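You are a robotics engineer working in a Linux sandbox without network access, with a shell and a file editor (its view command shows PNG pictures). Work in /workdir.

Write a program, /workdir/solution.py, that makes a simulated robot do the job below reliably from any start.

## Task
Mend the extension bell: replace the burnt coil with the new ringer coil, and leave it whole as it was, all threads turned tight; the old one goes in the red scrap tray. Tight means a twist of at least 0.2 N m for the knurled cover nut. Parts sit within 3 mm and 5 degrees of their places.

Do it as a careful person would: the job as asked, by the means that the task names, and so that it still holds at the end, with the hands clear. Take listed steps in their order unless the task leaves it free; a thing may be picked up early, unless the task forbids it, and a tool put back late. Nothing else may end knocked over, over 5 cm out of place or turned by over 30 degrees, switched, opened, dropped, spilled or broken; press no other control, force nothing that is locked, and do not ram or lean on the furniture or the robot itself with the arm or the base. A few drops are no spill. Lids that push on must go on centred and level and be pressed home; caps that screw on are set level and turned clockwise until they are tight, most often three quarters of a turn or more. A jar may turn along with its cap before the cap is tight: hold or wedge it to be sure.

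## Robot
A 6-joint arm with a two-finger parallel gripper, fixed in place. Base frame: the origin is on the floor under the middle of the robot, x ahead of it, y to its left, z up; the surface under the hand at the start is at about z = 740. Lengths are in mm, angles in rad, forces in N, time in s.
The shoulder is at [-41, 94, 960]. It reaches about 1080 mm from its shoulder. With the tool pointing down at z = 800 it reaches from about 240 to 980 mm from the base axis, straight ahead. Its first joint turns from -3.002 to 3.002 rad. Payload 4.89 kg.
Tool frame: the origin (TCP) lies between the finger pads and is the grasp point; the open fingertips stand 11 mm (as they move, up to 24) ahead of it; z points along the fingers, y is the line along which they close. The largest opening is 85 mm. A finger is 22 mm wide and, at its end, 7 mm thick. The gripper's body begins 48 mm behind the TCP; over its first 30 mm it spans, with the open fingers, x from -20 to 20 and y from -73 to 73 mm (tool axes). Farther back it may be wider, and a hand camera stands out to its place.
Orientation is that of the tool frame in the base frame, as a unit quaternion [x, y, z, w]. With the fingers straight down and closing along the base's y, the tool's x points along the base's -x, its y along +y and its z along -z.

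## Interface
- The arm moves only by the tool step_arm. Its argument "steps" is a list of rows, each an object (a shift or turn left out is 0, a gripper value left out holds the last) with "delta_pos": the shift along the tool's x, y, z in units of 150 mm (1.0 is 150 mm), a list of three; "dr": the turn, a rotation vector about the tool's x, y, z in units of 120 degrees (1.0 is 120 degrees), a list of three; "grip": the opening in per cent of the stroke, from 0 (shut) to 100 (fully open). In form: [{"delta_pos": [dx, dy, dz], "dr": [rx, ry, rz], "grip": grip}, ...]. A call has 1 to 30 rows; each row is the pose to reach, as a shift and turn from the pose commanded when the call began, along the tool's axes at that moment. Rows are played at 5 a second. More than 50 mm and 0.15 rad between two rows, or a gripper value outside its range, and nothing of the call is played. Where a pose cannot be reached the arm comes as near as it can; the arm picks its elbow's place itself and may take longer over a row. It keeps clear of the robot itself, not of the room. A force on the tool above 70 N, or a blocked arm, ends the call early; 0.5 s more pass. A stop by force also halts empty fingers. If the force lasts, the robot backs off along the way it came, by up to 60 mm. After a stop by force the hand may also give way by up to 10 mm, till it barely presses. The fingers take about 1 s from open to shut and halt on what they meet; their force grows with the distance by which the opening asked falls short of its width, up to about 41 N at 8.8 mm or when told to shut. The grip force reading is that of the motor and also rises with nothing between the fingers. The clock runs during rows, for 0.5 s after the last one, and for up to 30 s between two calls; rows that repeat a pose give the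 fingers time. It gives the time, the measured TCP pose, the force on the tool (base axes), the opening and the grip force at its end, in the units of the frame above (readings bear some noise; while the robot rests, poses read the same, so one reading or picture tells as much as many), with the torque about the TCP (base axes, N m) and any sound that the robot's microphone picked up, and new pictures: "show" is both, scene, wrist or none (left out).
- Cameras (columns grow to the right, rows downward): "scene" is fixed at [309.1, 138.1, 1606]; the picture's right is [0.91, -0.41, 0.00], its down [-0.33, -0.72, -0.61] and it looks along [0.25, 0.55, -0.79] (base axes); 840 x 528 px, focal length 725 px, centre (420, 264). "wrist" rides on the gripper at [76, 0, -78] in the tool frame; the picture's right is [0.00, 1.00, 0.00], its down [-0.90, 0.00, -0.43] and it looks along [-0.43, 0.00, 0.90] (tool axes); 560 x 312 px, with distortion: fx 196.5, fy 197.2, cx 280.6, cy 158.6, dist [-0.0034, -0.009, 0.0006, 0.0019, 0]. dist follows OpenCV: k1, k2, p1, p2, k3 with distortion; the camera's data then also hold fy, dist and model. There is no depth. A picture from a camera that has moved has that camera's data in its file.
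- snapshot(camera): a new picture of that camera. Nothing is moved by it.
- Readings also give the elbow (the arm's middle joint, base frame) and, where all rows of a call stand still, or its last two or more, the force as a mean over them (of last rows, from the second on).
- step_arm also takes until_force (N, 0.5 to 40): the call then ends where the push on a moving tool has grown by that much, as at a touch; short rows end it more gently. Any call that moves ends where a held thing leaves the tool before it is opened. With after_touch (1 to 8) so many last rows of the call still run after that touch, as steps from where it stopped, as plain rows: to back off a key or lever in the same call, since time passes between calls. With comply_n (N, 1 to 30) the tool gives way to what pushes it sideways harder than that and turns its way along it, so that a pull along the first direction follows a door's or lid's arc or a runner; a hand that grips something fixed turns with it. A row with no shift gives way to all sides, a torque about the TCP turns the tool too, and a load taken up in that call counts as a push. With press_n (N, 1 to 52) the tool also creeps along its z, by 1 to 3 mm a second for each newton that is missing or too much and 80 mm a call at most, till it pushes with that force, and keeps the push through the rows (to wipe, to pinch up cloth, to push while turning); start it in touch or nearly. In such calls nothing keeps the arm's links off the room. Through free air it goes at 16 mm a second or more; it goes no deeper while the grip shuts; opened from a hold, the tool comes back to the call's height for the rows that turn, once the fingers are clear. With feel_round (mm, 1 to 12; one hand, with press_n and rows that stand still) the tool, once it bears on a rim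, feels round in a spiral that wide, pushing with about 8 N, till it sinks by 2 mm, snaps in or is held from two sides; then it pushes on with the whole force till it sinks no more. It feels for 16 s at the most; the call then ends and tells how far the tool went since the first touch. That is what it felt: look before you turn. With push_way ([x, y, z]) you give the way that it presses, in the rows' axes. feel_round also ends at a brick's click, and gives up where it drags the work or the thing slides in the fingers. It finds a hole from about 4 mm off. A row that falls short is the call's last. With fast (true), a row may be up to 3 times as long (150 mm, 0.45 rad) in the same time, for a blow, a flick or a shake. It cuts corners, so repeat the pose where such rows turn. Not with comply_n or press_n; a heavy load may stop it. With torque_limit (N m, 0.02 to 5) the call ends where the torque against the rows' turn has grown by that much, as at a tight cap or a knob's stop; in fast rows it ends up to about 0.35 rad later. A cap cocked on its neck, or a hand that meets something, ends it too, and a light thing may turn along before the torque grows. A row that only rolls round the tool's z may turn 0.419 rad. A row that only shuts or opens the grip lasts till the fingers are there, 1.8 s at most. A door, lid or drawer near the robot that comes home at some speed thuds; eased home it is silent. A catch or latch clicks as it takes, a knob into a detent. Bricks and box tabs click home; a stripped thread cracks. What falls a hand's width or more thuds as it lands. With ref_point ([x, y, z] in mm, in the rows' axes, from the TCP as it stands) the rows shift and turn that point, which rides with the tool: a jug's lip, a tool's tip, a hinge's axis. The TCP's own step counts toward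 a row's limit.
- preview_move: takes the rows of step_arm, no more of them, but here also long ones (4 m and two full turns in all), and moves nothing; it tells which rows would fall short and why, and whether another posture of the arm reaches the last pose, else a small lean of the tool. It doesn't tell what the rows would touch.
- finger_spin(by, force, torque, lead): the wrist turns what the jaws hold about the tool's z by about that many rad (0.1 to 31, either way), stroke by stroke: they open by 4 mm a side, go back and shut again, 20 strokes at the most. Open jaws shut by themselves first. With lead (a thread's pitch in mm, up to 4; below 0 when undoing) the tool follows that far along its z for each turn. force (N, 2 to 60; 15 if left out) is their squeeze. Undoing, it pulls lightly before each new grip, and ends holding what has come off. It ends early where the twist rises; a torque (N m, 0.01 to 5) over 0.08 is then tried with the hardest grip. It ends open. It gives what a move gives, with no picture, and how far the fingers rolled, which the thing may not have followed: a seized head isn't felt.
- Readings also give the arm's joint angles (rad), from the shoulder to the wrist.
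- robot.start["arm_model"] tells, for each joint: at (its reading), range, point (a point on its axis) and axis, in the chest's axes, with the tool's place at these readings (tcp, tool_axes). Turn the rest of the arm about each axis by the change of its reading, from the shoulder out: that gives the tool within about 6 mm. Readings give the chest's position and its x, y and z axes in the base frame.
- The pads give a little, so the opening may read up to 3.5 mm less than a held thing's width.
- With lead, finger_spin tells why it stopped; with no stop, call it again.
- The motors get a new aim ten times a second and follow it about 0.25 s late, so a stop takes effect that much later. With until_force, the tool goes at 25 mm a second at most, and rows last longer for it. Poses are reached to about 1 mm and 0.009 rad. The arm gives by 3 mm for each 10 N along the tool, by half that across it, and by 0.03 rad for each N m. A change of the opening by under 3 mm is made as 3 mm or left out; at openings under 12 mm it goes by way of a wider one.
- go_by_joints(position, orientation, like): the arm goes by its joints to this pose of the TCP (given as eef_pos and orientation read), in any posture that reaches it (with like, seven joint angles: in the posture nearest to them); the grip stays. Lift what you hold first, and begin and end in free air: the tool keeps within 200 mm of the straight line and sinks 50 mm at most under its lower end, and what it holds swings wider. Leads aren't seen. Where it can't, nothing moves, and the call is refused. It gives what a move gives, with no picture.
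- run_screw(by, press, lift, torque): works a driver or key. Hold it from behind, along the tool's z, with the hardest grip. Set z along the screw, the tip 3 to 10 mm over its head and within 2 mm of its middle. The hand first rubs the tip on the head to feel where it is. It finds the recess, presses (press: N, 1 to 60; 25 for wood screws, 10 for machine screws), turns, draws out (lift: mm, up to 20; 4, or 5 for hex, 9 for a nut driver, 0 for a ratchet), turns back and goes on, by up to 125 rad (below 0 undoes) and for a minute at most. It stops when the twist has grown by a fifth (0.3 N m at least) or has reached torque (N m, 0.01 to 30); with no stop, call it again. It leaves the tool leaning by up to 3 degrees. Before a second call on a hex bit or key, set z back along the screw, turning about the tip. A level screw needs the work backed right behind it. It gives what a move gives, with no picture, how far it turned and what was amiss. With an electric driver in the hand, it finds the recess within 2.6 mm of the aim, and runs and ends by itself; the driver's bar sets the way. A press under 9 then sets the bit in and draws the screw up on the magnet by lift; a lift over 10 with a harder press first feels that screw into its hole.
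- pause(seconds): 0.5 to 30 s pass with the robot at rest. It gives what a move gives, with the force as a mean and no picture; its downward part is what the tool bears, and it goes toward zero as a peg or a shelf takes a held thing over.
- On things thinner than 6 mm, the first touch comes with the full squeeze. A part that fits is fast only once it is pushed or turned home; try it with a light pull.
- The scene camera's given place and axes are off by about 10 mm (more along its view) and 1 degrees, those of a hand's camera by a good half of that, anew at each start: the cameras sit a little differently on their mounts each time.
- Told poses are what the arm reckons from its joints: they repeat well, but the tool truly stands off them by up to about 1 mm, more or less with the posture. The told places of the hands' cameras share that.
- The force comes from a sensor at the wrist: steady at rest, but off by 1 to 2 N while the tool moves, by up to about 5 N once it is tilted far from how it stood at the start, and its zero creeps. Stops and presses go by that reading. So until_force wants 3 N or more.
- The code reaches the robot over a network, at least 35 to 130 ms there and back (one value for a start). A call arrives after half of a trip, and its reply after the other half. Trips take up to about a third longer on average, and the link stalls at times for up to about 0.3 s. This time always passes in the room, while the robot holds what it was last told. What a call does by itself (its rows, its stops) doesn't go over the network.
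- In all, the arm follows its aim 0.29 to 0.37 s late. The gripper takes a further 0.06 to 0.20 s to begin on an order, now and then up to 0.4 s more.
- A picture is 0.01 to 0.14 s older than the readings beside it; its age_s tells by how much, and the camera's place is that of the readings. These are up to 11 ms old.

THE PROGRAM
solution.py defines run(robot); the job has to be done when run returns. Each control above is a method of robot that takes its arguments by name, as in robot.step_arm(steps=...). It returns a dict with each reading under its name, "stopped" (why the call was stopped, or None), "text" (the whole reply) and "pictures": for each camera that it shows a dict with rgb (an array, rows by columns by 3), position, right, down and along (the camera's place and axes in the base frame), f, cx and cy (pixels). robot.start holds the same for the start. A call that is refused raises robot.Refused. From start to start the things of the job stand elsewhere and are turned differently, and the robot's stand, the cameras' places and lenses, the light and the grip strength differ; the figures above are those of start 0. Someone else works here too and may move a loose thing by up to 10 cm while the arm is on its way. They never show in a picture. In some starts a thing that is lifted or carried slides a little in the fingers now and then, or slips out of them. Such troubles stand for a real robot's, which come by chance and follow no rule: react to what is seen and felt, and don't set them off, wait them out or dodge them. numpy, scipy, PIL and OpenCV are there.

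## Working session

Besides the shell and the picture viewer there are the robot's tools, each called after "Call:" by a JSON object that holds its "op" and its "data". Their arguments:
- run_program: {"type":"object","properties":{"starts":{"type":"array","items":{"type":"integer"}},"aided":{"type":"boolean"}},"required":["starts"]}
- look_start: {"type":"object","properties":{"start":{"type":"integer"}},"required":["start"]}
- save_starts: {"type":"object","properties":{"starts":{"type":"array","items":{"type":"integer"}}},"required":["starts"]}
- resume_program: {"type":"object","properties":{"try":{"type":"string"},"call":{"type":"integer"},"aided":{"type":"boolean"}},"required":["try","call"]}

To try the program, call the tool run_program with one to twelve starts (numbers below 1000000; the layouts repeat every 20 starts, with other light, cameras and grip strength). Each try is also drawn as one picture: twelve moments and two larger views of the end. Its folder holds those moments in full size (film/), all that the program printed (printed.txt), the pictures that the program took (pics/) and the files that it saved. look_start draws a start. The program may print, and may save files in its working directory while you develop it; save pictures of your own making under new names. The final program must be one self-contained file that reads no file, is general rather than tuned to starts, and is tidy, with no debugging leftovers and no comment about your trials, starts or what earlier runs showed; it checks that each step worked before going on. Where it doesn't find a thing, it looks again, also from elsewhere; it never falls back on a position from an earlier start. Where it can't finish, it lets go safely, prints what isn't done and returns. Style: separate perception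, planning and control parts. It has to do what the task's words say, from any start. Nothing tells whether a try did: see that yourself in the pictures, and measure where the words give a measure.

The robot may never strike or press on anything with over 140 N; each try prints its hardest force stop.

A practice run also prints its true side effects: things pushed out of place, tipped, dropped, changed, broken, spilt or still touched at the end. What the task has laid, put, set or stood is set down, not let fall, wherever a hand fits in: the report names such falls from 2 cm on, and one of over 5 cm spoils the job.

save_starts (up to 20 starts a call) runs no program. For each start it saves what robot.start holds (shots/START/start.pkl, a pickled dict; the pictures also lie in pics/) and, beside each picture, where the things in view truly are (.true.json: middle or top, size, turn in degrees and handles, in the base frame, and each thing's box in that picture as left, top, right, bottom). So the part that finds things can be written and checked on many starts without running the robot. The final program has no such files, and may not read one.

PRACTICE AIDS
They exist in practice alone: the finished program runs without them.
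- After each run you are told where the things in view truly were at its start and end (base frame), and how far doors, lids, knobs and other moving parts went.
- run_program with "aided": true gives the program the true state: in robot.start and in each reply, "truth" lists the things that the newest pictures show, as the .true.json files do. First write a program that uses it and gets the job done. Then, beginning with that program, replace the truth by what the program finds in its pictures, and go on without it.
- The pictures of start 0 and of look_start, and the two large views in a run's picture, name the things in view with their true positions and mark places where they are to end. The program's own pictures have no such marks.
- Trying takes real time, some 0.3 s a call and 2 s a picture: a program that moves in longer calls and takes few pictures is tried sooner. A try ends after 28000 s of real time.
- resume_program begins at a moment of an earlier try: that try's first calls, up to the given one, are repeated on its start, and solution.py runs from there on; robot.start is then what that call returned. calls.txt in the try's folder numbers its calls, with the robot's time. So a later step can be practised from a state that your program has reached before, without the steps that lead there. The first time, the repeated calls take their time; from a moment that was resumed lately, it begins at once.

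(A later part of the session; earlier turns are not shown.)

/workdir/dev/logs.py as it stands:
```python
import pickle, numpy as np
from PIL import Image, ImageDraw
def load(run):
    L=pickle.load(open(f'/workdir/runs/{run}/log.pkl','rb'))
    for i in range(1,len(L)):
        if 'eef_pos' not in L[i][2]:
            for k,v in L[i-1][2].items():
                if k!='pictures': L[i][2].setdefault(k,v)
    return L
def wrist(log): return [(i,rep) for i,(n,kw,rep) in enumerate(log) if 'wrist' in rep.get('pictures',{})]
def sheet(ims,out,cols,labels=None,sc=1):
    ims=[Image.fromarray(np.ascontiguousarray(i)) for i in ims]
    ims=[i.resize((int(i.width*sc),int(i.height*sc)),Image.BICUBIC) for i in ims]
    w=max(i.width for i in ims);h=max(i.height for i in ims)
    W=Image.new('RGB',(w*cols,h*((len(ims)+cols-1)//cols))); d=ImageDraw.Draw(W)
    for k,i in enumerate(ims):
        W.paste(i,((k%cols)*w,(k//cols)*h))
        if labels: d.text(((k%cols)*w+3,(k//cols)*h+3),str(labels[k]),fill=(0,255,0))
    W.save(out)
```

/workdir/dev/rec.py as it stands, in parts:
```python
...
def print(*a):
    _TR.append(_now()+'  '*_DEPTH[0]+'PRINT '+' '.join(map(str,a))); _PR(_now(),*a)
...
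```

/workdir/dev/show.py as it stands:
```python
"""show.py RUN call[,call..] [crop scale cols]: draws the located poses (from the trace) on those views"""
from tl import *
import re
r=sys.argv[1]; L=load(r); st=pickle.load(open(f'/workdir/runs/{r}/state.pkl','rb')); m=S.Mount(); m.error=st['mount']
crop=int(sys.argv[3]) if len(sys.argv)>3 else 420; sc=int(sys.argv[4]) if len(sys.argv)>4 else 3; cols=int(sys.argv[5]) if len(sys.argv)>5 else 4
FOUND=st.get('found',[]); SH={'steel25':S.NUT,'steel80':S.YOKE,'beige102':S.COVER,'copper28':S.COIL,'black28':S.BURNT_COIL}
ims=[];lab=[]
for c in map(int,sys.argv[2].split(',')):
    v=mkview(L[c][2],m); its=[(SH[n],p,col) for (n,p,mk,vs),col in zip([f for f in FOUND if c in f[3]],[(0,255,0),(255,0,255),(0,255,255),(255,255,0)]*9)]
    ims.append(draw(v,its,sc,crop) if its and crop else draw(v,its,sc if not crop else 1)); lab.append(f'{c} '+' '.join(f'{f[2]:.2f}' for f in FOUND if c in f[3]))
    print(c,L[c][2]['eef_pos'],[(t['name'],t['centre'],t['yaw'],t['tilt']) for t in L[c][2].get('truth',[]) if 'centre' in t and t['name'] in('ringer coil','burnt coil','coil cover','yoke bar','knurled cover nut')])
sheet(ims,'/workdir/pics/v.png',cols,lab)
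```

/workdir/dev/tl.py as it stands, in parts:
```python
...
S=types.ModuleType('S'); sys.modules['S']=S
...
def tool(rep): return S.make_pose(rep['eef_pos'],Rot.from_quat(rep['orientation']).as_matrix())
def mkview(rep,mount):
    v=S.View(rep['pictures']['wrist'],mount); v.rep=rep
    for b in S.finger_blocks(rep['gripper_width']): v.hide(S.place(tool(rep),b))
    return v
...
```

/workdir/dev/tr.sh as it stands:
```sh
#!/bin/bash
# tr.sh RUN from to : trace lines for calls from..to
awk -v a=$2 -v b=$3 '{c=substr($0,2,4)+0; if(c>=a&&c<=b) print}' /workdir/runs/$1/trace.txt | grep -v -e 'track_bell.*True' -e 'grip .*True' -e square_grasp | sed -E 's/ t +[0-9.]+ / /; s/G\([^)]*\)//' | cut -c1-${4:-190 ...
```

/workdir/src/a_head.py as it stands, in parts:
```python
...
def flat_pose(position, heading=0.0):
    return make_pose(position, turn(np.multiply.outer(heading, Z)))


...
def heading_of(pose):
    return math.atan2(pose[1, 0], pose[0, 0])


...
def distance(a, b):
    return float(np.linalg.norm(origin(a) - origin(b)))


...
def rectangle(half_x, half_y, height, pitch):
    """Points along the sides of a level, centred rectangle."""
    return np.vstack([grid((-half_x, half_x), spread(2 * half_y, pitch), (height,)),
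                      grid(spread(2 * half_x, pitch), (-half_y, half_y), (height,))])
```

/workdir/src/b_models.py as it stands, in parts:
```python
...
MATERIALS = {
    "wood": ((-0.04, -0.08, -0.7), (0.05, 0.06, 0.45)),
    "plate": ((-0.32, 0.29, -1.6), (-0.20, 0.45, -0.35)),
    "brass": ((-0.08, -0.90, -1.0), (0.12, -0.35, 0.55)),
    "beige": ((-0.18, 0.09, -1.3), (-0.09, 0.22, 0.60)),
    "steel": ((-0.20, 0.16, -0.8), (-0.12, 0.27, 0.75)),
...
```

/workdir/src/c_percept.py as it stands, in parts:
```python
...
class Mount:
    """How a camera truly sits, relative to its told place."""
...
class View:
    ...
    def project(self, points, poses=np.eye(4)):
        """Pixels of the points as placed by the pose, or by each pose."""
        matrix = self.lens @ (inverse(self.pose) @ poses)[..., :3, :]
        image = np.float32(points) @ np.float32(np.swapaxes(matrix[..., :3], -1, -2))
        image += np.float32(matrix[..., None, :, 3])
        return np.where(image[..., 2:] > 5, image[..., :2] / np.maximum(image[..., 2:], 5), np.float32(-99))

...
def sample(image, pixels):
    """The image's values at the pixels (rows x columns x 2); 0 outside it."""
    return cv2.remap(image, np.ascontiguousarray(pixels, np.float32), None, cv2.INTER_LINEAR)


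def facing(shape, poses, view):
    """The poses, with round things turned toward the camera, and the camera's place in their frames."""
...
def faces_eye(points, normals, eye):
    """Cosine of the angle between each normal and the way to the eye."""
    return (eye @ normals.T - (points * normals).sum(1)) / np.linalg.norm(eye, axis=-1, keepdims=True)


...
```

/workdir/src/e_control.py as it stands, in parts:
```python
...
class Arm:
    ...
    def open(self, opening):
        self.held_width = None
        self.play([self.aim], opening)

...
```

View /workdir/pics/v.png

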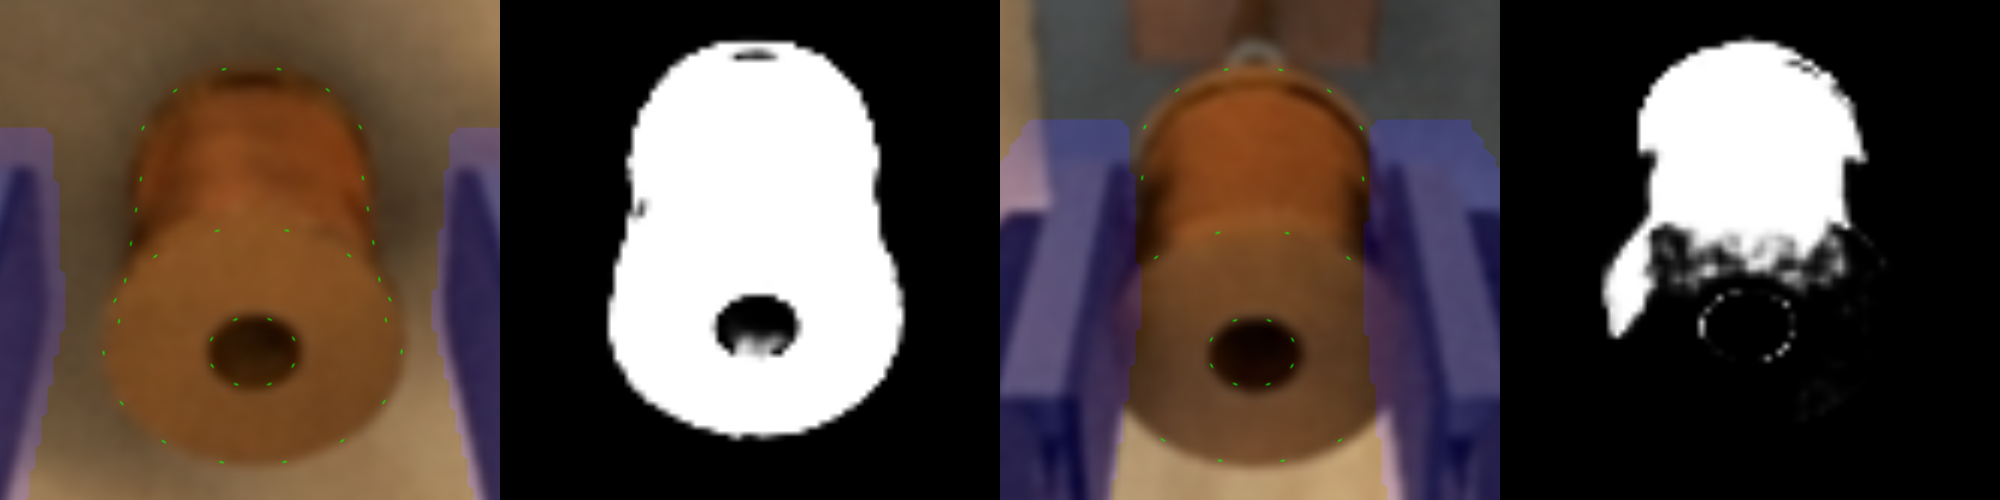

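```bash
cd /workdir/dev; cat > calls.py <<'E'
from tl import *
L=load(sys.argv[1]); names={'ringer coil':'coil','burnt coil':'burnt','coil cover':'cover','yoke bar':'yoke','knurled cover nut':'nut','bell base':'bell'}
want=sys.argv[4].split(',') if len(sys.argv)>4 else []
for c in range(int(sys.argv[2]),min(len(L),int(sys.argv[3])+1)):
    n,kw,r=L[c]; o={k[:5]:v for k,v in kw.items() if k not in('steps','push_way')}
    T=tool(r)
    print(c,n[:4],len(kw.get('steps',[])) or '',o or '',r['eef_pos'],f"h{math.degrees(S.heading_of(T)):.1f} t{180-math.degrees(math.acos(T[2,2].clip(-1,1))):.1f}",'F',r['force'],'M',r['ft_torque'],'w',r['gripper_width'],(r['stopped'] or '')[11:50],r.get('sound',''),[(names[t['name']],t['centre'],t['yaw'],t['tilt']) for t in r.get('truth',[]) if n=='snapshot' and names.get(t['name']) in want] or '')
E
python3 calls.py 010_start0 174 199 coil,bell | cut -c1-260; python3 calls.py 010_start15 147 154 coil| cut -c1-260; python3 show.py 010_start15 147,154,157,159,161,170,177,184 300 4 4 >/dev/null
```

```text
174 snap  {'camer': 'wrist'} [535.8, 689.1, 856.0] h-130.4 t0.1 F [0.0, -0.4, -1.2] M [0.03, 0.01, 0.01] w 28.6   [('bell', [584.0, 682.0, 777.0], -130.0, 0), ('coil', [535.0, 689.0, 836.0], 145.0, 0)]
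175 step 2  [536.6, 690.1, 852.3] h-130.5 t0.4 F [0.1, 0.1, -1.1] M [-0.04, 0.02, 0.0] w 28.6   
176 step 23 {'until': 4.0} [536.5, 689.6, 832.5] h-130.5 t0.4 F [-0.2, -0.9, -0.5] M [-0.05, 0.03, -0.01] w 28.6 row 9: the force on the tool changed by  
177 step 3 {'press': 8, 'feel_': 3} [536.0, 689.2, 791.9] h-130.5 t0.1 F [0.6, 0.0, 1.3] M [0.04, 0.03, 0.02] w 28.6 row 3: it sank and bears again, or is h  
178 step 3 {'until': 4.0} [536.0, 689.1, 791.9] h-130.5 t0.1 F [0.4, -0.3, 0.5] M [0.07, 0.02, 0.02] w 28.6 row 3: the force on the tool changed by  
179 step 3 {'press': 8, 'feel_': 3} [535.4, 687.6, 791.9] h-130.8 t0.5 F [0.5, 1.6, 0.7] M [-0.11, 0.04, -0.02] w 27.9 row 3: it sank and bears again, or is h  
180 step 3 {'until': 4.0} [535.4, 687.6, 791.9] h-130.8 t0.6 F [0.6, 1.0, 0.1] M [-0.13, 0.08, -0.02] w 27.9 row 3: the force on the tool changed by  
181 step 22 {'until': 12} [535.4, 687.9, 855.3] h-130.8 t0.6 F [0.0, 0.4, -1.1] M [-0.08, -0.01, -0.02] w 27.9   
182 step 2  [536.3, 689.7, 854.6] h-130.3 t0.6 F [-0.2, 0.1, -1.5] M [-0.03, -0.03, -0.01] w 27.9   
183 snap  {'camer': 'wrist'} [536.3, 689.7, 854.6] h-130.3 t0.6 F [-0.2, 0.1, -1.5] M [-0.03, -0.03, -0.01] w 27.9   [('bell', [584.0, 682.0, 777.0], -130.0, 0), ('coil', [536.0, 689.0, 835.0], 145.0, 0)]
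184 step 2  [536.9, 690.1, 851.6] h-130.3 t0.6 F [0.0, -0.1, -1.0] M [-0.01, -0.01, -0.01] w 27.9   
185 step 23 {'until': 4.0} [536.6, 689.8, 832.4] h-130.3 t0.5 F [-0.5, -1.3, -0.2] M [0.0, 0.02, 0.01] w 27.9 row 9: the force on the tool changed by  
186 step 3 {'press': 8, 'feel_': 3} [536.0, 688.9, 791.9] h-130.3 t0.4 F [-0.2, 0.7, 0.0] M [-0.08, -0.04, 0.0] w 27.9 row 3: it sank and bears again, or is h  
187 step 3 {'until': 4.0} [536.0, 688.9, 791.9] h-130.3 t0.4 F [0.0, 0.7, 0.5] M [-0.1, -0.01, 0.0] w 27.9 row 3: the force on the tool changed by  
188 step 3 {'press': 8, 'feel_': 3} [535.2, 687.7, 791.9] h-130.3 t0.9 F [1.0, 2.0, 0.8] M [-0.1, 0.03, -0.01] w 27.9 row 3: it sank and bears again, or is h  
189 step 3 {'until': 4.0} [535.2, 687.7, 791.9] h-130.3 t0.9 F [0.4, 1.2, 0.4] M [-0.11, -0.01, -0.01] w 27.9 row 3: the force on the tool changed by  
190 step 21 {'until': 12} [534.9, 687.3, 854.3] h-130.3 t0.9 F [-0.4, 0.2, -1.5] M [-0.04, -0.05, -0.02] w 27.9   
191 step 2  [536.1, 690.1, 854.2] h-130.3 t1.0 F [-0.1, 0.8, -1.3] M [-0.14, 0.0, 0.0] w 27.9   
192 snap  {'camer': 'wrist'} [536.1, 690.1, 854.2] h-130.3 t1.0 F [-0.1, 0.8, -1.3] M [-0.14, 0.0, 0.0] w 27.9   [('bell', [584.0, 682.0, 777.0], -130.0, 0), ('coil', [536.0, 690.0, 834.0], 146.0, 0)]
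193 step 2  [536.1, 690.0, 851.7] h-130.3 t0.9 F [-0.7, -0.1, -1.1] M [-0.03, -0.09, -0.01] w 27.9   
194 step 23 {'until': 4.0} [536.5, 689.5, 831.9] h-130.3 t0.8 F [-0.1, -1.1, -0.8] M [-0.09, 0.08, 0.02] w 27.9 row 9: the force on the tool changed by  
195 step 3 {'press': 8, 'feel_': 3} [535.3, 688.7, 791.8] h-130.3 t1.8 F [0.1, -0.1, 0.6] M [0.06, 0.02, 0.03] w 27.9 row 3: it sank and bears again, or is h  
196 step 3 {'until': 4.0} [535.3, 688.7, 791.8] h-130.3 t1.8 F [0.3, 0.0, -0.3] M [0.04, 0.03, 0.02] w 27.9 row 3: the force on the tool changed by  
197 step 3 {'press': 8, 'feel_': 3} [535.1, 686.9, 791.7] h-130.7 t2.3 F [0.8, 1.4, 0.6] M [-0.05, 0.11, 0.0] w 27.9 row 3: it sank and bears again, or is h  
198 step 3 {'until': 4.0} [535.1, 686.9, 791.7] h-130.7 t2.3 F [0.8, 0.9, 0.4] M [-0.06, 0.1, 0.0] w 27.9 row 3: the force on the tool changed by  
199 step 21 {'until': 12} [535.1, 687.4, 854.1] h-130.7 t2.3 F [-0.5, 0.1, -1.6] M [-0.03, -0.06, -0.02] w 27.9   
147 snap  {'camer': 'wrist'} [468.9, 194.2, 858.8] h93.7 t0.2 F [0.1, -0.5, -0.9] M [0.06, -0.01, -0.02] w 27.6   [('coil', [465.0, 247.0, 772.0], -86.0, 0), ('coil', [469.0, 194.0, 837.0], 22.0, 0)]
148 step 2  [468.8, 194.9, 855.6] h93.8 t0.2 F [0.4, -0.9, -0.5] M [0.12, 0.04, -0.01] w 27.6   
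149 step 23 {'until': 4.0} [468.6, 194.5, 833.9] h93.8 t0.2 F [-0.1, -0.9, -0.5] M [0.1, -0.03, -0.01] w 27.6 row 10: the force on the tool changed b  
150 step 3 {'press': 8, 'feel_': 3} [468.6, 192.7, 793.3] h93.9 t0.6 F [-0.3, -1.1, 0.9] M [0.15, 0.01, -0.01] w 27.6 row 3: it sank and bears again, or is h  
151 step 2 {'until': 4.0} [468.6, 192.7, 793.3] h93.9 t0.6 F [-0.2, -1.5, 1.4] M [0.19, -0.01, -0.02] w 27.6 row 2: the force on the tool changed by  
152 step 1  [468.6, 192.7, 793.3] h93.9 t0.6 F [-0.2, -1.2, 0.7] M [0.16, -0.04, -0.01] w 44.8   
153 step 3  [468.3, 192.6, 838.8] h93.9 t0.6 F [0.1, -1.2, -0.1] M [0.14, 0.0, -0.02] w 44.8   
154 snap  {'camer': 'wrist'} [468.3, 192.6, 838.8] h93.9 t0.6 F [0.1, -1.2, -0.1] M [0.14, 0.0, -0.02] w 44.8   [('coil', [465.0, 247.0, 772.0], -86.0, 0), ('coil', [469.0, 192.0, 772.0], 21.0, 0)]
```

View /workdir/pics/v.png

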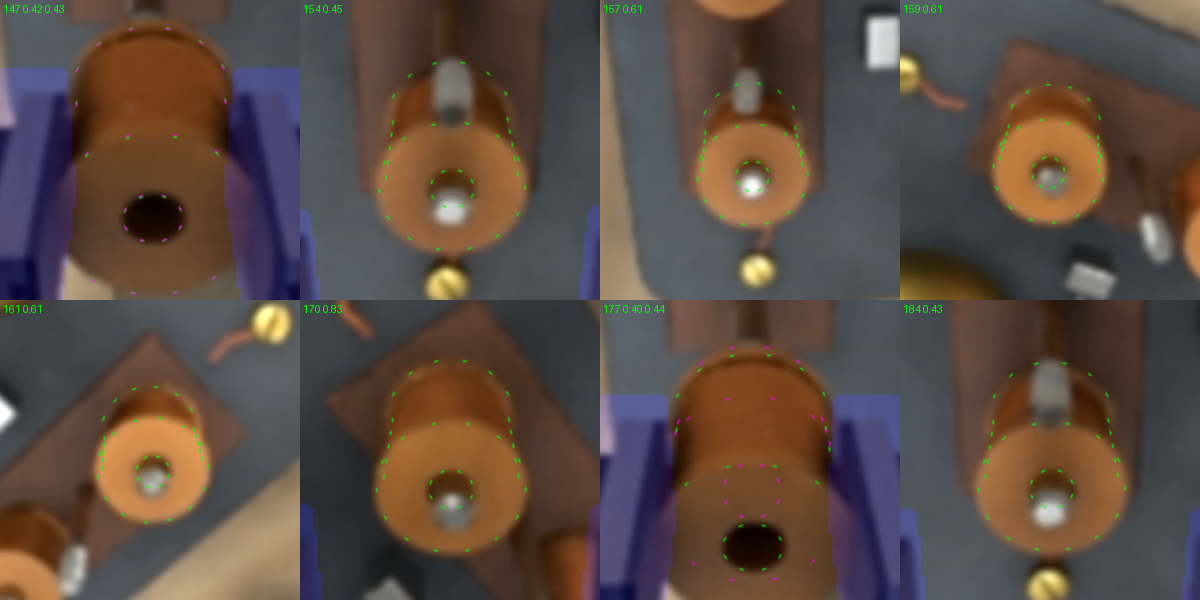

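```bash
cd /workdir/dev; python3 calls.py 010_start3 70 88 nut | cut -c1-200; python3 calls.py 010_start11 70 84 nut | cut -c1-200; python3 calls.py 009_start2 75 88 nut | cut -c1-200;  ./tr.sh 010_start3 268 286; ./tr.sh 010_start4 128 185
```

```text
70 step 2  [691.8, 564.2, 833.9] h16.1 t0.3 F [-3.3, -2.6, 0.3] M [-0.17, 0.04, 0.0] w 25.2   
71 step 1  [692.5, 565.0, 833.5] h16.1 t0.4 F [-0.2, 0.0, 0.4] M [0.0, -0.02, 0.01] w 42.0   
72 step 7  [692.1, 565.3, 833.4] h-136.5 t0.7 F [0.3, -0.4, -0.5] M [0.05, 0.07, 0.01] w 42.0   
73 step 7  [691.9, 565.5, 833.6] h71.0 t0.3 F [0.2, 0.1, -0.1] M [-0.02, 0.02, -0.01] w 42.0   
74 step 1  [692.6, 564.9, 833.8] h49.4 t0.3 F [0.0, -0.1, 0.3] M [0.01, -0.01, -0.01] w 42.0   
75 step 1  [691.8, 565.5, 833.8] h49.5 t0.4 F [-1.9, 1.6, 0.9] M [0.03, 0.08, -0.01] w 25.5   
76 step 7  [688.3, 563.0, 834.4] h-158.4 t0.7 F [-11.9, -7.2, 2.7] M [-0.13, 0.37, -0.03] w 25.2   
77 step 7  [692.0, 563.7, 834.8] h-6.0 t0.3 F [-5.7, -4.4, 1.5] M [-0.19, 0.11, -0.02] w 25.2   
78 step 1  [692.2, 564.3, 834.8] h15.7 t0.1 F [-4.0, -3.1, 1.3] M [-0.26, 0.03, -0.02] w 25.2   
79 step 2  [692.2, 564.3, 834.8] h15.7 t0.1 F [-3.6, -3.7, -2.4] M [-0.18, -0.03, -0.01] w 25.2   
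80 step 5 {'until': 12} [692.3, 564.3, 834.9] h15.9 t0.2 F [-2.7, -3.7, -2.5] M [-0.19, 0.26, 0.01] w 25.2 row 4: the force on the tool changed by  
81 step 1 {'until': 4.0} [692.2, 564.3, 834.9] h15.6 t0.0 F [-2.8, -3.8, 0.0] M [-0.06, 0.14, 0.03] w 25.2 row 1: the force on the tool changed by  
82 step 1  [692.2, 564.3, 835.0] h15.6 t0.0 F [0.3, 0.3, -0.4] M [-0.04, 0.05, 0.0] w 42.0   
83 step 3  [693.4, 565.9, 880.2] h15.7 t0.6 F [0.4, -0.2, -0.3] M [0.04, 0.07, -0.01] w 42.0   
84 step 3  [692.5, 565.4, 909.8] h15.7 t0.5 F [-0.4, -0.3, 0.0] M [0.05, -0.04, 0.0] w 42.0   
85 step 7  [692.9, 564.9, 895.0] h-23.3 t0.6 F [0.3, -0.1, 0.2] M [0.01, 0.05, -0.01] w 84.8   
86 snap  {'camer': 'wrist'} [692.9, 564.9, 895.0] h-23.3 t0.6 F [0.3, -0.1, 0.2] M [0.01, 0.05, -0.01] w 84.8   [('nut', [690.0, 564.0, 816.0], -121.0, 0)]
87 step 17  [692.9, 564.7, 895.1] h-138.1 t0.3 F [0.6, 0.1, -0.1] M [-0.02, 0.09, -0.02] w 84.8   
88 snap  {'camer': 'wrist'} [692.9, 564.7, 895.1] h-138.1 t0.3 F [0.6, 0.1, -0.1] M [-0.02, 0.09, -0.02] w 84.8   [('nut', [690.0, 564.0, 816.0], -121.0, 0)]
70 step 7  [360.0, -434.1, 833.1] h-31.5 t0.8 F [0.6, 0.8, -0.7] M [-0.1, 0.09, -0.01] w 42.5   
71 step 1  [360.4, -434.5, 833.6] h-53.3 t0.4 F [0.5, 0.9, -1.2] M [-0.12, 0.07, -0.02] w 42.5   
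72 step 1  [361.0, -433.9, 833.5] h-53.4 t0.3 F [0.1, 0.7, -0.9] M [-0.06, -0.03, -0.01] w 25.2   
73 step 7  [359.8, -431.6, 834.0] h99.4 t0.3 F [-2.9, 6.3, 0.6] M [0.08, 0.05, -0.03] w 25.2   
74 step 7  [359.8, -434.1, 834.3] h-108.2 t0.1 F [-2.5, 2.3, 0.7] M [0.08, 0.16, -0.02] w 25.2   
75 step 1  [360.3, -434.1, 834.4] h-86.5 t0.3 F [-2.4, 2.6, 0.6] M [0.08, 0.15, -0.04] w 25.2   
76 step 2  [360.3, -434.1, 834.4] h-86.4 t0.3 F [-3.0, 1.6, -4.2] M [0.01, 0.13, -0.04] w 25.2   
77 step 5 {'until': 12} [360.1, -433.7, 834.4] h-86.3 t0.4 F [-0.6, 1.6, -1.7] M [-0.11, 0.15, 0.01] w 25.2 row 3: the force on the tool changed by  
78 step 1 {'until': 4.0} [360.0, -433.7, 834.4] h-86.8 t0.5 F [-0.3, 1.1, -0.4] M [-0.06, 0.05, 0.0] w 25.2 row 1: the force on the tool changed by  
79 step 1  [361.2, -434.2, 834.5] h-86.7 t0.5 F [-0.2, -0.2, -0.3] M [0.02, -0.03, 0.0] w 42.5   
80 step 3  [360.7, -433.0, 878.9] h-86.7 t0.5 F [0.4, 0.7, -0.5] M [-0.08, 0.05, -0.01] w 42.5   
81 step 3  [360.8, -433.3, 908.8] h-86.7 t0.5 F [0.4, 0.1, -0.1] M [-0.01, 0.05, -0.02] w 42.5   
82 step 6  [360.4, -434.9, 895.0] h-120.8 t0.0 F [0.0, 0.4, -0.9] M [-0.05, 0.01, 0.01] w 85.0   
83 snap  {'camer': 'wrist'} [360.4, -434.9, 895.0] h-120.8 t0.0 F [0.0, 0.4, -0.9] M [-0.05, 0.01, 0.01] w 85.0   [('nut', [360.0, -433.0, 816.0], -133.0, 0)]
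84 step 17  [359.9, -434.6, 894.9] h124.7 t0.4 F [0.4, 0.9, 0.0] M [-0.11, 0.05, 0.0] w 85.0   
75 step 7  [448.3, 512.2, 834.5] h2.5 t0.2 F [-2.9, -1.3, 0.3] M [0.07, 0.0, -0.03] w 26.0   
76 step 1  [448.2, 512.5, 834.5] h24.5 t0.0 F [-3.6, -2.1, 2.2] M [0.01, 0.02, -0.03] w 26.0   
77 step 2  [448.2, 512.5, 834.5] h24.6 t0.1 F [-2.1, -1.4, -4.5] M [-0.02, 0.0, 0.0] w 26.0   
78 step 2  [448.3, 512.5, 834.5] h24.6 t0.0 F [-2.6, -2.1, -0.3] M [-0.04, 0.1, -0.01] w 26.0   
79 step 1  [448.7, 513.0, 834.6] h24.1 t0.0 F [-0.2, -0.1, -0.2] M [-0.02, -0.04, 0.02] w 41.5   
80 step 7  [448.8, 512.9, 834.9] h-128.0 t0.3 F [0.1, -0.5, -0.2] M [0.05, 0.01, 0.0] w 41.5   
81 step 7  [448.4, 512.5, 834.9] h79.4 t0.1 F [0.2, 0.2, -0.3] M [-0.04, 0.02, 0.01] w 41.5   
82 step 1  [448.4, 512.5, 835.0] h57.6 t0.4 F [0.0, 0.2, -0.3] M [-0.04, -0.02, -0.01] w 41.5   
83 step 1  [447.8, 512.8, 835.1] h57.6 t0.2 F [-2.3, 1.3, -0.1] M [0.03, 0.04, 0.0] w 26.0   
84 step 7  [446.5, 511.6, 835.2] h-149.8 t0.1 F [-6.3, -2.8, 1.1] M [-0.11, 0.19, 0.01] w 26.0   
85 step 7  [448.8, 512.3, 835.4] h2.4 t0.2 F [-0.8, -2.5, 0.3] M [-0.11, -0.02, 0.0] w 26.0   
86 step 1  [448.7, 512.7, 835.4] h23.8 t0.3 F [-0.4, -0.6, 0.1] M [-0.01, -0.01, 0.0] w 26.0   
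87 step 2  [448.6, 512.8, 837.2] h23.7 t0.4 F [-0.1, 0.0, -0.1] M [-0.03, -0.01, 0.01] w 26.0   
88 step 4 {'until': 12} [449.2, 513.1, 848.3] h23.7 t0.4 F [0.0, 0.1, -0.9] M [-0.04, -0.01, 0.01] w 26.0   
c 269   _check_seated  coil cover (v269)
c 269     locate beige102 <690.3 563.3 777.5 h-77.6 t0.0> (v269) -> (<690.6 563.3 777.7 h-78.1 t0.0>,0.76)
c 269 screw_on  cover nut !! Trouble the cover nut is not where it was
c 269   take  cover nut !! Trouble the cover nut is not where it was
c 269     _pick  cover nut  !! Trouble the cover nut is not where it was
c 271       confirm  cover nut !! Trouble the cover nut is not where it was
c 272         locate steel25 <605.9 556.7 748.0 h-78.5 t0.0> (v272) -> (<595.1 557.6 748.0 h-78.5 t0.0>,0.02)
c 272 PRINT Trouble: the cover nut is not where it was.
c 272 recover 
c 273 screw_on  cover nut
c 273   take  cover nut
c 273     hunt  cover nut
c 279       seek steel25 (v275,v277,v279) -> (<550.5 548.7 749.7 h-12.7 t2.4>,0.67)
c 285       seek steel25 (v281,v283,v285) -> (<551.2 549.1 749.9 h17.9 t2.4>,0.73)
c 285       settled steel25 <551.2 549.1 749.9 h17.9 t2.4> (v281,v283,v285) -> <551.0 549.2 749.4 h17.9 t0.0>
c 285         locate steel25 <551.2 549.1 748.0 h17.9 t0.0> (v281,v283,v285) -> (<551.0 549.2 749.4 h17.9 t0.0>,0.73)
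c 285       right_way_up steel25 <551.0 549.2 749.4 h17.9 t0.0> (v281,v283,v285,v275,v277,v279) -> <551.0 549.2 749.4 h17.9 t0.0>
c 285     _pick  cover nut 
c 286       confirm  cover nut -> <550.7 549.4 749.4 h-162.1 t0.0>
c 128       feel  <681.1 447.7 791.5 h-112.3 t179.9> 5 -> False
c 129       confirm  burnt coil 0.35 -> <681.2 447.5 772.4 h-74.7 t0.1>
c 130         locate black28 <681.8 447.4 772.0 h-74.7 t0.0> (v130) -> (<681.2 447.5 772.4 h-74.7 t0.1>,0.66)
c 131       _lift  !! Slipped it slipped out of the fingers
c 131         feel  <681.1 447.6 857.7 h-112.5 t179.8> 12 !! Slipped it slipped out of the fingers
c 132 PRINT Trouble: it slipped out of the fingers.
c 132 recover 
c 133 scrap  burnt coil !! Slipped it slipped out of the fingers
c 133   hunt  burnt coil
c 139     seek black28 (v135,v137,v139) -> (<681.0 446.7 772.9 h5.3 t0.9>,0.74)
c 145     seek black28 (v141,v143,v145) -> (<681.0 447.0 772.9 h8.6 t0.2>,0.73)
c 145     settled black28 <681.0 447.0 772.9 h8.6 t0.2> (v141,v143,v145) -> <681.0 447.0 772.9 h8.6 t0.2>
c 145     right_way_up black28 <681.0 447.0 772.9 h8.6 t0.2> (v141,v143,v145,v135,v137,v139) -> <681.0 447.0 772.9 h8.6 t0.2>
c 145   take  burnt coil
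c 145     _pick  burnt coil 
c 147       confirm  burnt coil -> <680.6 446.7 773.1 h8.6 t0.2>
c 148         locate black28 <681.0 447.0 772.9 h8.6 t0.2> (v148) -> (<680.6 446.7 773.1 h8.6 t0.2>,0.75)
c 149       feel  <680.6 446.6 792.4 h-118.9 t179.8> 5 -> False
c 150       confirm  burnt coil 0.35 -> <680.8 446.4 773.5 h8.6 t0.3>
c 151         locate black28 <680.6 446.7 773.1 h8.6 t0.2> (v151) -> (<680.8 446.4 773.5 h8.6 t0.3>,0.68)
c 152       _lift 
c 152         feel  <680.6 446.6 856.9 h-118.9 t179.9> 12 -> False
c 154 PRINT Trouble: it slipped out of the fingers.
c 154 recover 
c 155 scrap  burnt coil !! Trouble the burnt coil is not where it was
c 155   hunt  burnt coil
c 161     seek black28 (v157,v159,v161) -> (<772.9 361.7 755.1 h-175.2 t83.8>,0.73)
c 167     seek black28 (v163,v165,v167) -> (<772.9 362.7 755.3 h-0.1 t89.8>,0.74)
c 167     settled black28 <772.9 362.7 755.3 h-0.1 t89.8> (v163,v165,v167) -> <773.0 362.8 755.0 h-0.1 t90.0>
c 167       locate black28 <772.9 362.7 754.2 h-0.2 t90.0> (v163,v165,v167) -> (<773.0 362.8 755.0 h-0.1 t90.0>,0.73)
c 167     right_way_up black28 <773.0 362.8 755.0 h-0.1 t90.0> (v163,v165,v167,v157,v159,v161) -> <773.0 362.8 755.0 h-0.1 t90.0>
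c 167   take  burnt coil !! Trouble the burnt coil is not where it was
c 167     _pick  burnt coil  !! Trouble the burnt coil is not where it was
c 168       confirm  burnt coil !! Trouble the burnt coil is not where it was
c 169         locate black28 <773.0 362.8 755.0 h-0.1 t90.0> (v169) -> (<770.6 354.6 755.0 h-5.2 t90.0>,0.10)
c 169 PRINT Trouble: the burnt coil is not where it was.
c 169 recover 
c 170 scrap  burnt coil
c 170   hunt  burnt coil
c 176     seek black28 (v172,v174,v176) -> (<810.1 401.5 755.1 h100.8 t90.1>,0.77)
c 182     seek black28 (v178,v180,v182) -> (<810.0 401.7 755.2 h100.4 t89.5>,0.72)
c 182     settled black28 <810.0 401.7 755.2 h100.4 t89.5> (v178,v180,v182) -> <810.0 401.7 754.9 h100.3 t89.9>
c 182       locate black28 <810.0 401.7 754.2 h100.4 t90.0> (v178,v180,v182) -> (<810.0 401.7 754.9 h100.3 t89.9>,0.72)
c 182     right_way_up black28 <810.0 401.7 754.9 h100.3 t89.9> (v178,v180,v182,v172,v174,v176) -> <810.0 401.7 754.9 h100.3 t89.9>
c 182   take  burnt coil
c 182     regrasp  burnt coil -> (,<447.5 305.9 770.0 h-79.7 t156.0>,[ 0.41  0.   -0.91])
c 182     _pick  burnt coil 
c 184       confirm  burnt coil -> <810.1 402.2 754.8 h-79.7 t89.9>
c 185         locate black28 <810.0 401.7 754.9 h-79.7 t89.9> (v185) -> (<810.1 402.2 754.8 h-79.7 t89.9>,0.78)
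```

```bash
cd /workdir/dev; ./tr.sh 010_start4 186 225; python3 calls.py 010_start4 152 170 burnt | cut -c1-200;  ./tr.sh 010_start11 122 165; python3 - <<'E'
from logs import *
import collections,re,glob
c=collections.Counter()
for r in ['009_start2','010_start0','010_start3','010_start4','010_start11']:
    for n,kw,rep in load(r):
        if rep.get('stopped'): c[re.sub(r'\d+','N',rep['stopped'])]+=1
for k,v in c.items(): print(v,k)
E
```

```text
c 186       feel  <808.8 409.2 770.6 h-79.8 t156.0> 5 -> False
c 187       confirm  burnt coil 0.35 -> <809.9 401.8 755.0 h-80.2 t89.9>
c 188         locate black28 <810.1 402.2 754.8 h-79.7 t89.9> (v188) -> (<809.9 401.8 755.0 h-80.2 t89.9>,0.72)
c 189       _lift 
c 189         feel  <808.9 409.4 790.7 h-79.8 t156.0> 12 -> False
c 190     _set_down  <447.5 305.9 770.0 h-79.7 t156.0>
c 191       feel  <447.5 305.9 762.0 h-79.7 t156.0> -> True
c 192       _release  -> burnt coil
c 194     _pick  burnt coil 
c 195       confirm  burnt coil -> <450.1 291.3 754.4 h-79.9 t90.0>
c 196         locate black28 <449.1 298.7 754.2 h-79.6 t90.0> (v196) -> (<450.1 291.3 754.4 h-79.9 t90.0>,0.75)
c 197       feel  <450.1 291.3 771.9 h-169.9 t180.0> 5 -> False
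c 198       confirm  burnt coil 0.35 -> <450.1 291.6 755.0 h-79.8 t90.1>
c 199         locate black28 <450.1 291.3 754.4 h-79.9 t90.0> (v199) -> (<450.1 291.6 755.0 h-79.8 t90.1>,0.66)
c 200       _lift 
c 200         feel  <450.4 291.2 780.0 h-169.8 t179.8> 12 -> False
c 203   check_load  -> v204
c 204     locate black28 <734.3 283.4 766.2 h-80.0 t89.9> (v204) -> (<734.1 283.0 767.0 h-80.0 t90.1>,0.53)
c 204     locate black28 <734.3 283.4 766.2 h-80.0 t89.9> (v204) -> (<733.7 282.9 767.6 h-79.9 t90.9>,0.52)
c 204   seek_pattern tray (v204) [734.24 284.04 740.  ] 30 -> (<732.5 278.6 740.0 h-90.6 t0.0>,0.96)
c 204   _set_down  <733.3 279.1 775.3 h-169.8 t180.0> 4.00
c 205     feel  <733.3 279.1 767.3 h-169.8 t180.0> -> True
c 206     _release  -> burnt coil
c 208   confirm  burnt coil -> <733.1 278.7 758.5 h-79.6 t90.0>
c 209     locate black28 <732.7 278.3 758.2 h-79.9 t90.0> (v209) -> (<733.1 278.7 758.5 h-79.6 t90.0>,0.66)
c 209 fit  new coil
c 209   take  new coil
c 209     regrasp  new coil -> (,<525.7 686.6 774.9 h-142.5 t168.0>,[-0.21 -0.   -0.98])
c 209     _pick  new coil 
c 210       confirm  new coil -> <651.8 705.3 757.4 h0.0 t0.2>
c 211         locate copper28 <652.5 705.7 757.0 h0.0 t0.1> (v211) -> (<651.8 705.3 757.4 h0.0 t0.2>,0.88)
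c 212       feel  <648.7 703.0 776.3 h-142.5 t167.9> 5 -> False
c 213       confirm  new coil 0.35 -> <651.5 705.2 757.7 h0.0 t0.2>
c 214         locate copper28 <651.8 705.3 757.4 h0.0 t0.2> (v214) -> (<651.5 705.2 757.7 h0.0 t0.2>,0.84)
c 215       _lift 
c 215         feel  <648.8 703.1 782.0 h-142.6 t168.0> 12 -> False
c 216     _set_down  <525.7 686.6 774.9 h-142.5 t168.0>
c 217       feel  <525.7 686.6 766.9 h-142.5 t168.0> -> True
c 218       _release  -> new coil
c 220     _pick  new coil 
c 221       confirm  new coil -> <529.7 689.6 756.4 h0.5 t0.1>
c 222         locate copper28 <528.9 689.1 756.0 h0.5 t0.0> (v222) -> (<529.7 689.6 756.4 h0.5 t0.1>,0.85)
c 223       feel  <529.7 689.6 775.7 h-127.0 t179.9> 5 -> False
c 224       confirm  new coil 0.35 -> <529.8 689.6 757.0 h0.5 t0.2>
c 225         locate copper28 <529.7 689.6 756.4 h0.5 t0.1> (v225) -> (<529.8 689.6 757.0 h0.5 t0.2>,0.82)
152 step 1  [680.6, 446.6, 792.1] h-118.9 t0.0 F [0.1, -0.3, 0.3] M [0.02, -0.03, 0.01] w 27.9   
153 step 22 {'until': 12} [680.9, 447.3, 857.4] h-118.9 t0.1 F [-0.1, -0.3, -0.9] M [0.05, -0.02, -0.01] w 27.9   
154 step 10  [715.4, 340.2, 810.7] h-118.8 t0.2 F [-0.2, -0.2, 0.0] M [0.03, -0.04, 0.01] w 0.0 row 6: the held thing left the tool; th  
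155 step 3  [715.6, 339.9, 840.4] h-118.8 t0.1 F [0.0, -0.1, -0.4] M [0.02, -0.01, -0.01] w 0.0   
156 step 12  [715.1, 339.9, 895.9] h-37.8 t0.1 F [0.0, 0.1, 0.0] M [-0.01, 0.01, -0.01] w 84.7   
157 snap  {'camer': 'wrist'} [715.1, 339.9, 895.9] h-37.8 t0.1 F [0.0, 0.1, 0.0] M [-0.01, 0.01, -0.01] w 84.7   [('burnt', [773.0, 363.0, 754.0], 0.0, 90)]
158 step 17  [715.2, 339.8, 894.7] h-152.6 t0.2 F [0.0, -0.5, 0.0] M [0.08, 0.0, 0.01] w 84.7   
159 snap  {'camer': 'wrist'} [715.2, 339.8, 894.7] h-152.6 t0.2 F [0.0, -0.5, 0.0] M [0.08, 0.0, 0.01] w 84.7   [('burnt', [773.0, 363.0, 754.0], 0.0, 90)]
160 step 17  [715.6, 340.0, 894.9] h92.8 t0.2 F [-0.2, -0.5, 0.0] M [0.09, -0.03, -0.01] w 84.7   
161 snap  {'camer': 'wrist'} [715.6, 340.0, 894.9] h92.8 t0.2 F [-0.2, -0.5, 0.0] M [0.09, -0.03, -0.01] w 84.7   [('burnt', [773.0, 363.0, 754.0], 0.0, 90)]
162 step 6  [771.4, 391.9, 834.5] h92.3 t0.3 F [0.0, -0.5, 0.3] M [0.07, -0.01, 0.01] w 84.7   
163 snap  {'camer': 'wrist'} [771.4, 391.9, 834.5] h92.3 t0.3 F [0.0, -0.5, 0.3] M [0.07, -0.01, 0.01] w 84.7   [('burnt', [773.0, 363.0, 754.0], 0.0, 90)]
164 step 17  [746.6, 348.2, 834.8] h-153.1 t0.3 F [0.2, -0.2, 0.1] M [0.04, 0.03, 0.01] w 84.7   
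165 snap  {'camer': 'wrist'} [746.6, 348.2, 834.8] h-153.1 t0.3 F [0.2, -0.2, 0.1] M [0.04, 0.03, 0.01] w 84.7   [('burnt', [773.0, 363.0, 754.0], 0.0, 90)]
166 step 17  [796.8, 342.9, 834.6] h-38.8 t0.2 F [-0.2, -0.1, 0.1] M [0.01, -0.04, 0.0] w 84.7   
167 snap  {'camer': 'wrist'} [796.8, 342.9, 834.6] h-38.8 t0.2 F [-0.2, -0.1, 0.1] M [0.01, -0.04, 0.0] w 84.7   [('burnt', [773.0, 363.0, 754.0], 0.0, 90)]
168 step 8  [772.9, 363.2, 817.6] h-89.8 t0.4 F [0.2, -0.6, 0.3] M [0.08, 0.01, 0.01] w 44.9   
169 snap  {'camer': 'wrist'} [772.9, 363.2, 817.6] h-89.8 t0.4 F [0.2, -0.6, 0.3] M [0.08, 0.01, 0.01] w 44.9   [('burnt', [810.0, 402.0, 754.0], 100.0, 90)]
170 step 3  [772.7, 363.1, 848.1] h-89.8 t0.4 F [-0.1, -0.4, -0.1] M [0.06, -0.02, -0.01] w 44.9   
c 122       feel  <360.0 -434.1 814.2 h97.9 t180.0> 5 -> False
c 123       confirm  yoke bar 0.35 -> <359.9 -434.7 792.6 h-82.1 t0.1>
c 124         locate steel80 <359.8 -434.3 792.5 h-81.9 t0.0> (v124) -> (<359.9 -434.7 792.6 h-82.1 t0.1>,0.81)
c 125       _lift 
c 125         feel  <360.1 -434.3 848.5 h97.9 t179.9> 12 -> False
c 126   park  !! Slipped it slipped out of the fingers
c 126     _set_down  <235.7 -353.9 766.5 h97.9 t180.0> 0.00 !! Slipped it slipped out of the fingers
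c 127 PRINT Trouble: it slipped out of the fingers.
c 127 recover 
c 128 take_off  yoke bar
c 128   hunt  yoke bar
c 134     seek steel80 (v130,v132,v134) -> (<260.8 -389.1 758.5 h117.9 t96.9>,0.73) [4.0s]
c 140     seek steel80 (v136,v138,v140) -> (<261.2 -388.6 758.5 h118.2 t94.7>,0.63)
c 140     settled steel80 <261.2 -388.6 758.5 h118.2 t94.7> (v136,v138,v140) -> <261.2 -388.6 758.5 h118.2 t94.7>
c 140     right_way_up steel80 <261.2 -388.6 758.5 h118.2 t94.7> (v136,v138,v140,v130,v132,v134) -> <261.2 -388.6 758.5 h118.2 t85.3>
c 140   take  yoke bar
c 140     regrasp  yoke bar -> (,<172.3 -377.6 757.8 h41.3 t145.0>,[-0.57 -0.   -0.82])
c 140     _pick  yoke bar 
c 141       confirm  yoke bar -> <260.8 -389.1 758.5 h-62.2 t85.3>
c 142         locate steel80 <261.2 -388.6 758.5 h-61.8 t85.3> (v142) -> (<260.8 -389.1 758.5 h-62.2 t85.3>,0.58)
c 143       feel  <249.4 -392.9 768.2 h40.8 t128.9> 5 -> False
c 144       confirm  yoke bar 0.35 -> <260.5 -388.6 758.3 h-62.4 t85.1>
c 145         locate steel80 <260.8 -389.1 758.5 h-62.2 t85.3> (v145) -> (<260.5 -388.6 758.3 h-62.4 t85.1>,0.61)
c 146       _lift 
c 146         feel  <249.6 -393.1 779.5 h40.2 t129.3> 12 -> False
c 147     _set_down  <172.3 -377.6 757.8 h41.3 t145.0>
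c 148       feel  <172.3 -377.6 749.8 h41.3 t145.0> -> True
c 149       _release  -> yoke bar
c 151     _pick  yoke bar 
c 152       confirm  yoke bar -> <164.7 -384.4 744.6 h-48.1 t0.1>
c 153         locate steel80 <165.8 -383.8 744.5 h-48.0 t0.0> (v153) -> (<164.7 -384.4 744.6 h-48.1 t0.1>,0.89)
c 154       feel  <164.7 -384.4 766.2 h131.9 t179.9> 5 -> False
c 155       confirm  yoke bar 0.35 -> <165.1 -384.5 744.9 h-48.0 t0.3>
c 156         locate steel80 <164.7 -384.4 744.6 h-48.1 t0.1> (v156) -> (<165.1 -384.5 744.9 h-48.0 t0.3>,0.88)
c 157       _lift 
c 157         feel  <164.9 -384.1 773.7 h132.0 t179.9> 12 -> False
c 158   park 
c 158     _set_down  <165.4 -393.2 765.7 h132.0 t180.0> 0.00
c 159       feel  <165.4 -393.2 757.7 h132.0 t180.0> -> True
c 160       _release  -> yoke bar
c 162 tell_coils_apart  -> burnt coil
74 stopped in row N: the force on the tool changed by as much as was asked; the commanded pose now lies on the row's line, as far along as the tool got
4 stopped in row N: the held thing left the tool; the commanded pose is now the measured one
15 stopped in row N: it sank and bears again, or is held from two sides; the commanded pose is now the measured one
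5 stopped in row N: the torque grew by the amount asked; the commanded pose is now the measured one
```

View /workdir/runs/010_start4/film.png

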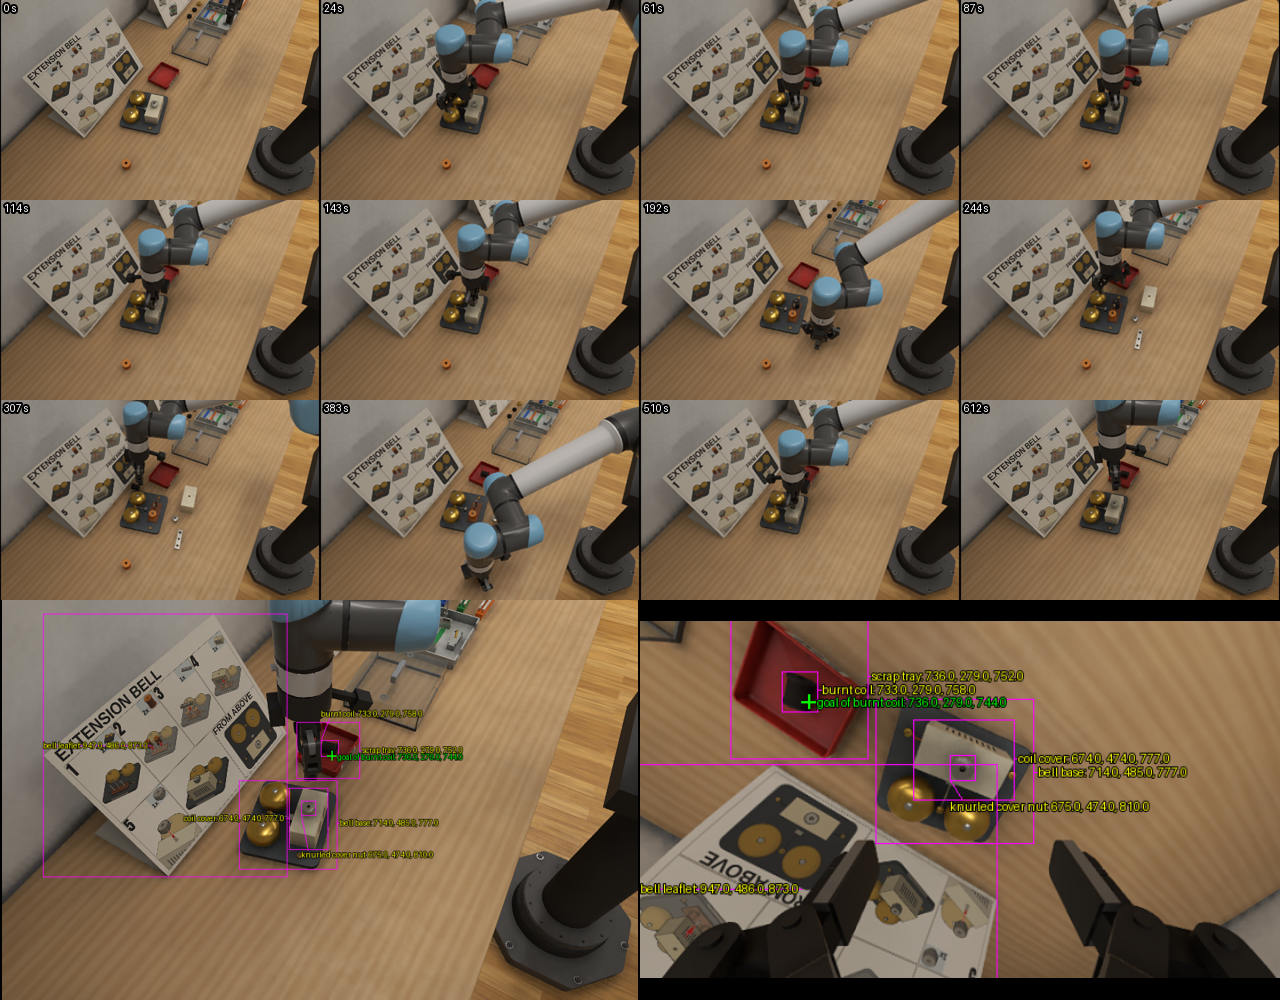

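```bash
cd /workdir/dev; cat >> tl.py <<'E'
SHAPES={'ringer coil':S.COIL,'burnt coil':S.BURNT_COIL,'coil cover':S.COVER,'yoke bar':S.YOKE,'knurled cover nut':S.NUT}
def mount_of(r):
    m=S.Mount()
    if os.path.exists(f'/workdir/runs/{r}/state.pkl'): m.error=pickle.load(open(f'/workdir/runs/{r}/state.pkl','rb'))['mount']
    else: m.error=pickle.load(open('/workdir/dev/cache/calib1.pkl','rb'))[r][0]
    return m
def runs(*pats): return sorted(os.path.basename(os.path.dirname(f)) for p in pats for f in glob.glob(f'/workdir/runs/{p}/log.pkl'))
E
cat > t8.py <<'E'
from tl import *
D={}
for r in runs('007*','008*','009*','01*'):
    L=load(r); m=mount_of(r)
    for i,rep in wrist(L)[1:]:
        v=mkview(rep,m); T={t['name'] for t in rep['truth']}
        for t in rep['truth']:
            if t['name'] not in SHAPES or t['tilt']>1: continue
            sh=SHAPES[t['name']]; P=S.flat_pose(np.array(t['centre'])+[0,0,.3],math.radians(t['yaw']))
            # skip if covered by something above
            if any(o is not t and o['name'] in SHAPES and o['centre'][2]>t['centre'][2] and np.hypot(*(np.array(o['centre'])-t['centre'])[:2])<35 and o['name']!='knurled cover nut' for o in rep['truth']): continue
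            if S.distance(v.pose,P)>300: continue
            Pp,eye=S.facing(sh,P[None],v); pt,n=sh.skin.transpose(1,0,2); pt=pt*np.where(n[:,2:]>.5,[.9,.9,1],[1,1,.6])
            px=v.project(pt,Pp); ok=(S.faces_eye(pt,n,eye)[0]>0.45)&(S.sample(v.clear,px)[0]>.99); col=S.sample(v.colour,px)[0]
            for key,sel in(('top',n[:,2]>.5),('side',abs(n[:,2])<.5)):
                D.setdefault((t['name'],key),[]).append(col[ok&sel])
D={k:np.concatenate(v) for k,v in D.items()}; pickle.dump(D,open('cache/col.pkl','wb'))
E
python3 t8.py; cat > t9.py <<'E'
from tl import *
D=pickle.load(open('cache/col.pkl','rb')); ims=[];lab=[]
for (n,key),c in D.items():
    lo,hi=S.MATERIALS[SHAPES[n].material]
    for ax,(a,b) in((1,(-1.2,.6)),(2,(-3.5,1))):
        H,_,_=np.histogram2d(c[:,ax],c[:,0],(300,360),((a,b),(-.4,.8))); im=cv2.applyColorMap((np.log1p(H)/np.log1p(H.max())*255).astype(np.uint8),cv2.COLORMAP_HOT)[...,::-1].copy()
        f=lambda p:(int((p[0]+.4)/1.2*360),int((p[ax]-a)/(b-a)*300))
        cv2.rectangle(im,f(lo),f(hi),(0,255,0)); cv2.rectangle(im,f(S.MATERIALS['wood'][0]),f(S.MATERIALS['wood'][1]),(0,160,255)); ims.append(im); lab.append(f'{n} {key} {"B/G" if ax==1 else "G"} n={len(c)}')
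sheet(ims,'/workdir/pics/v.png',4,lab)
E
python3 t9.py
```

```text
(no output)
```

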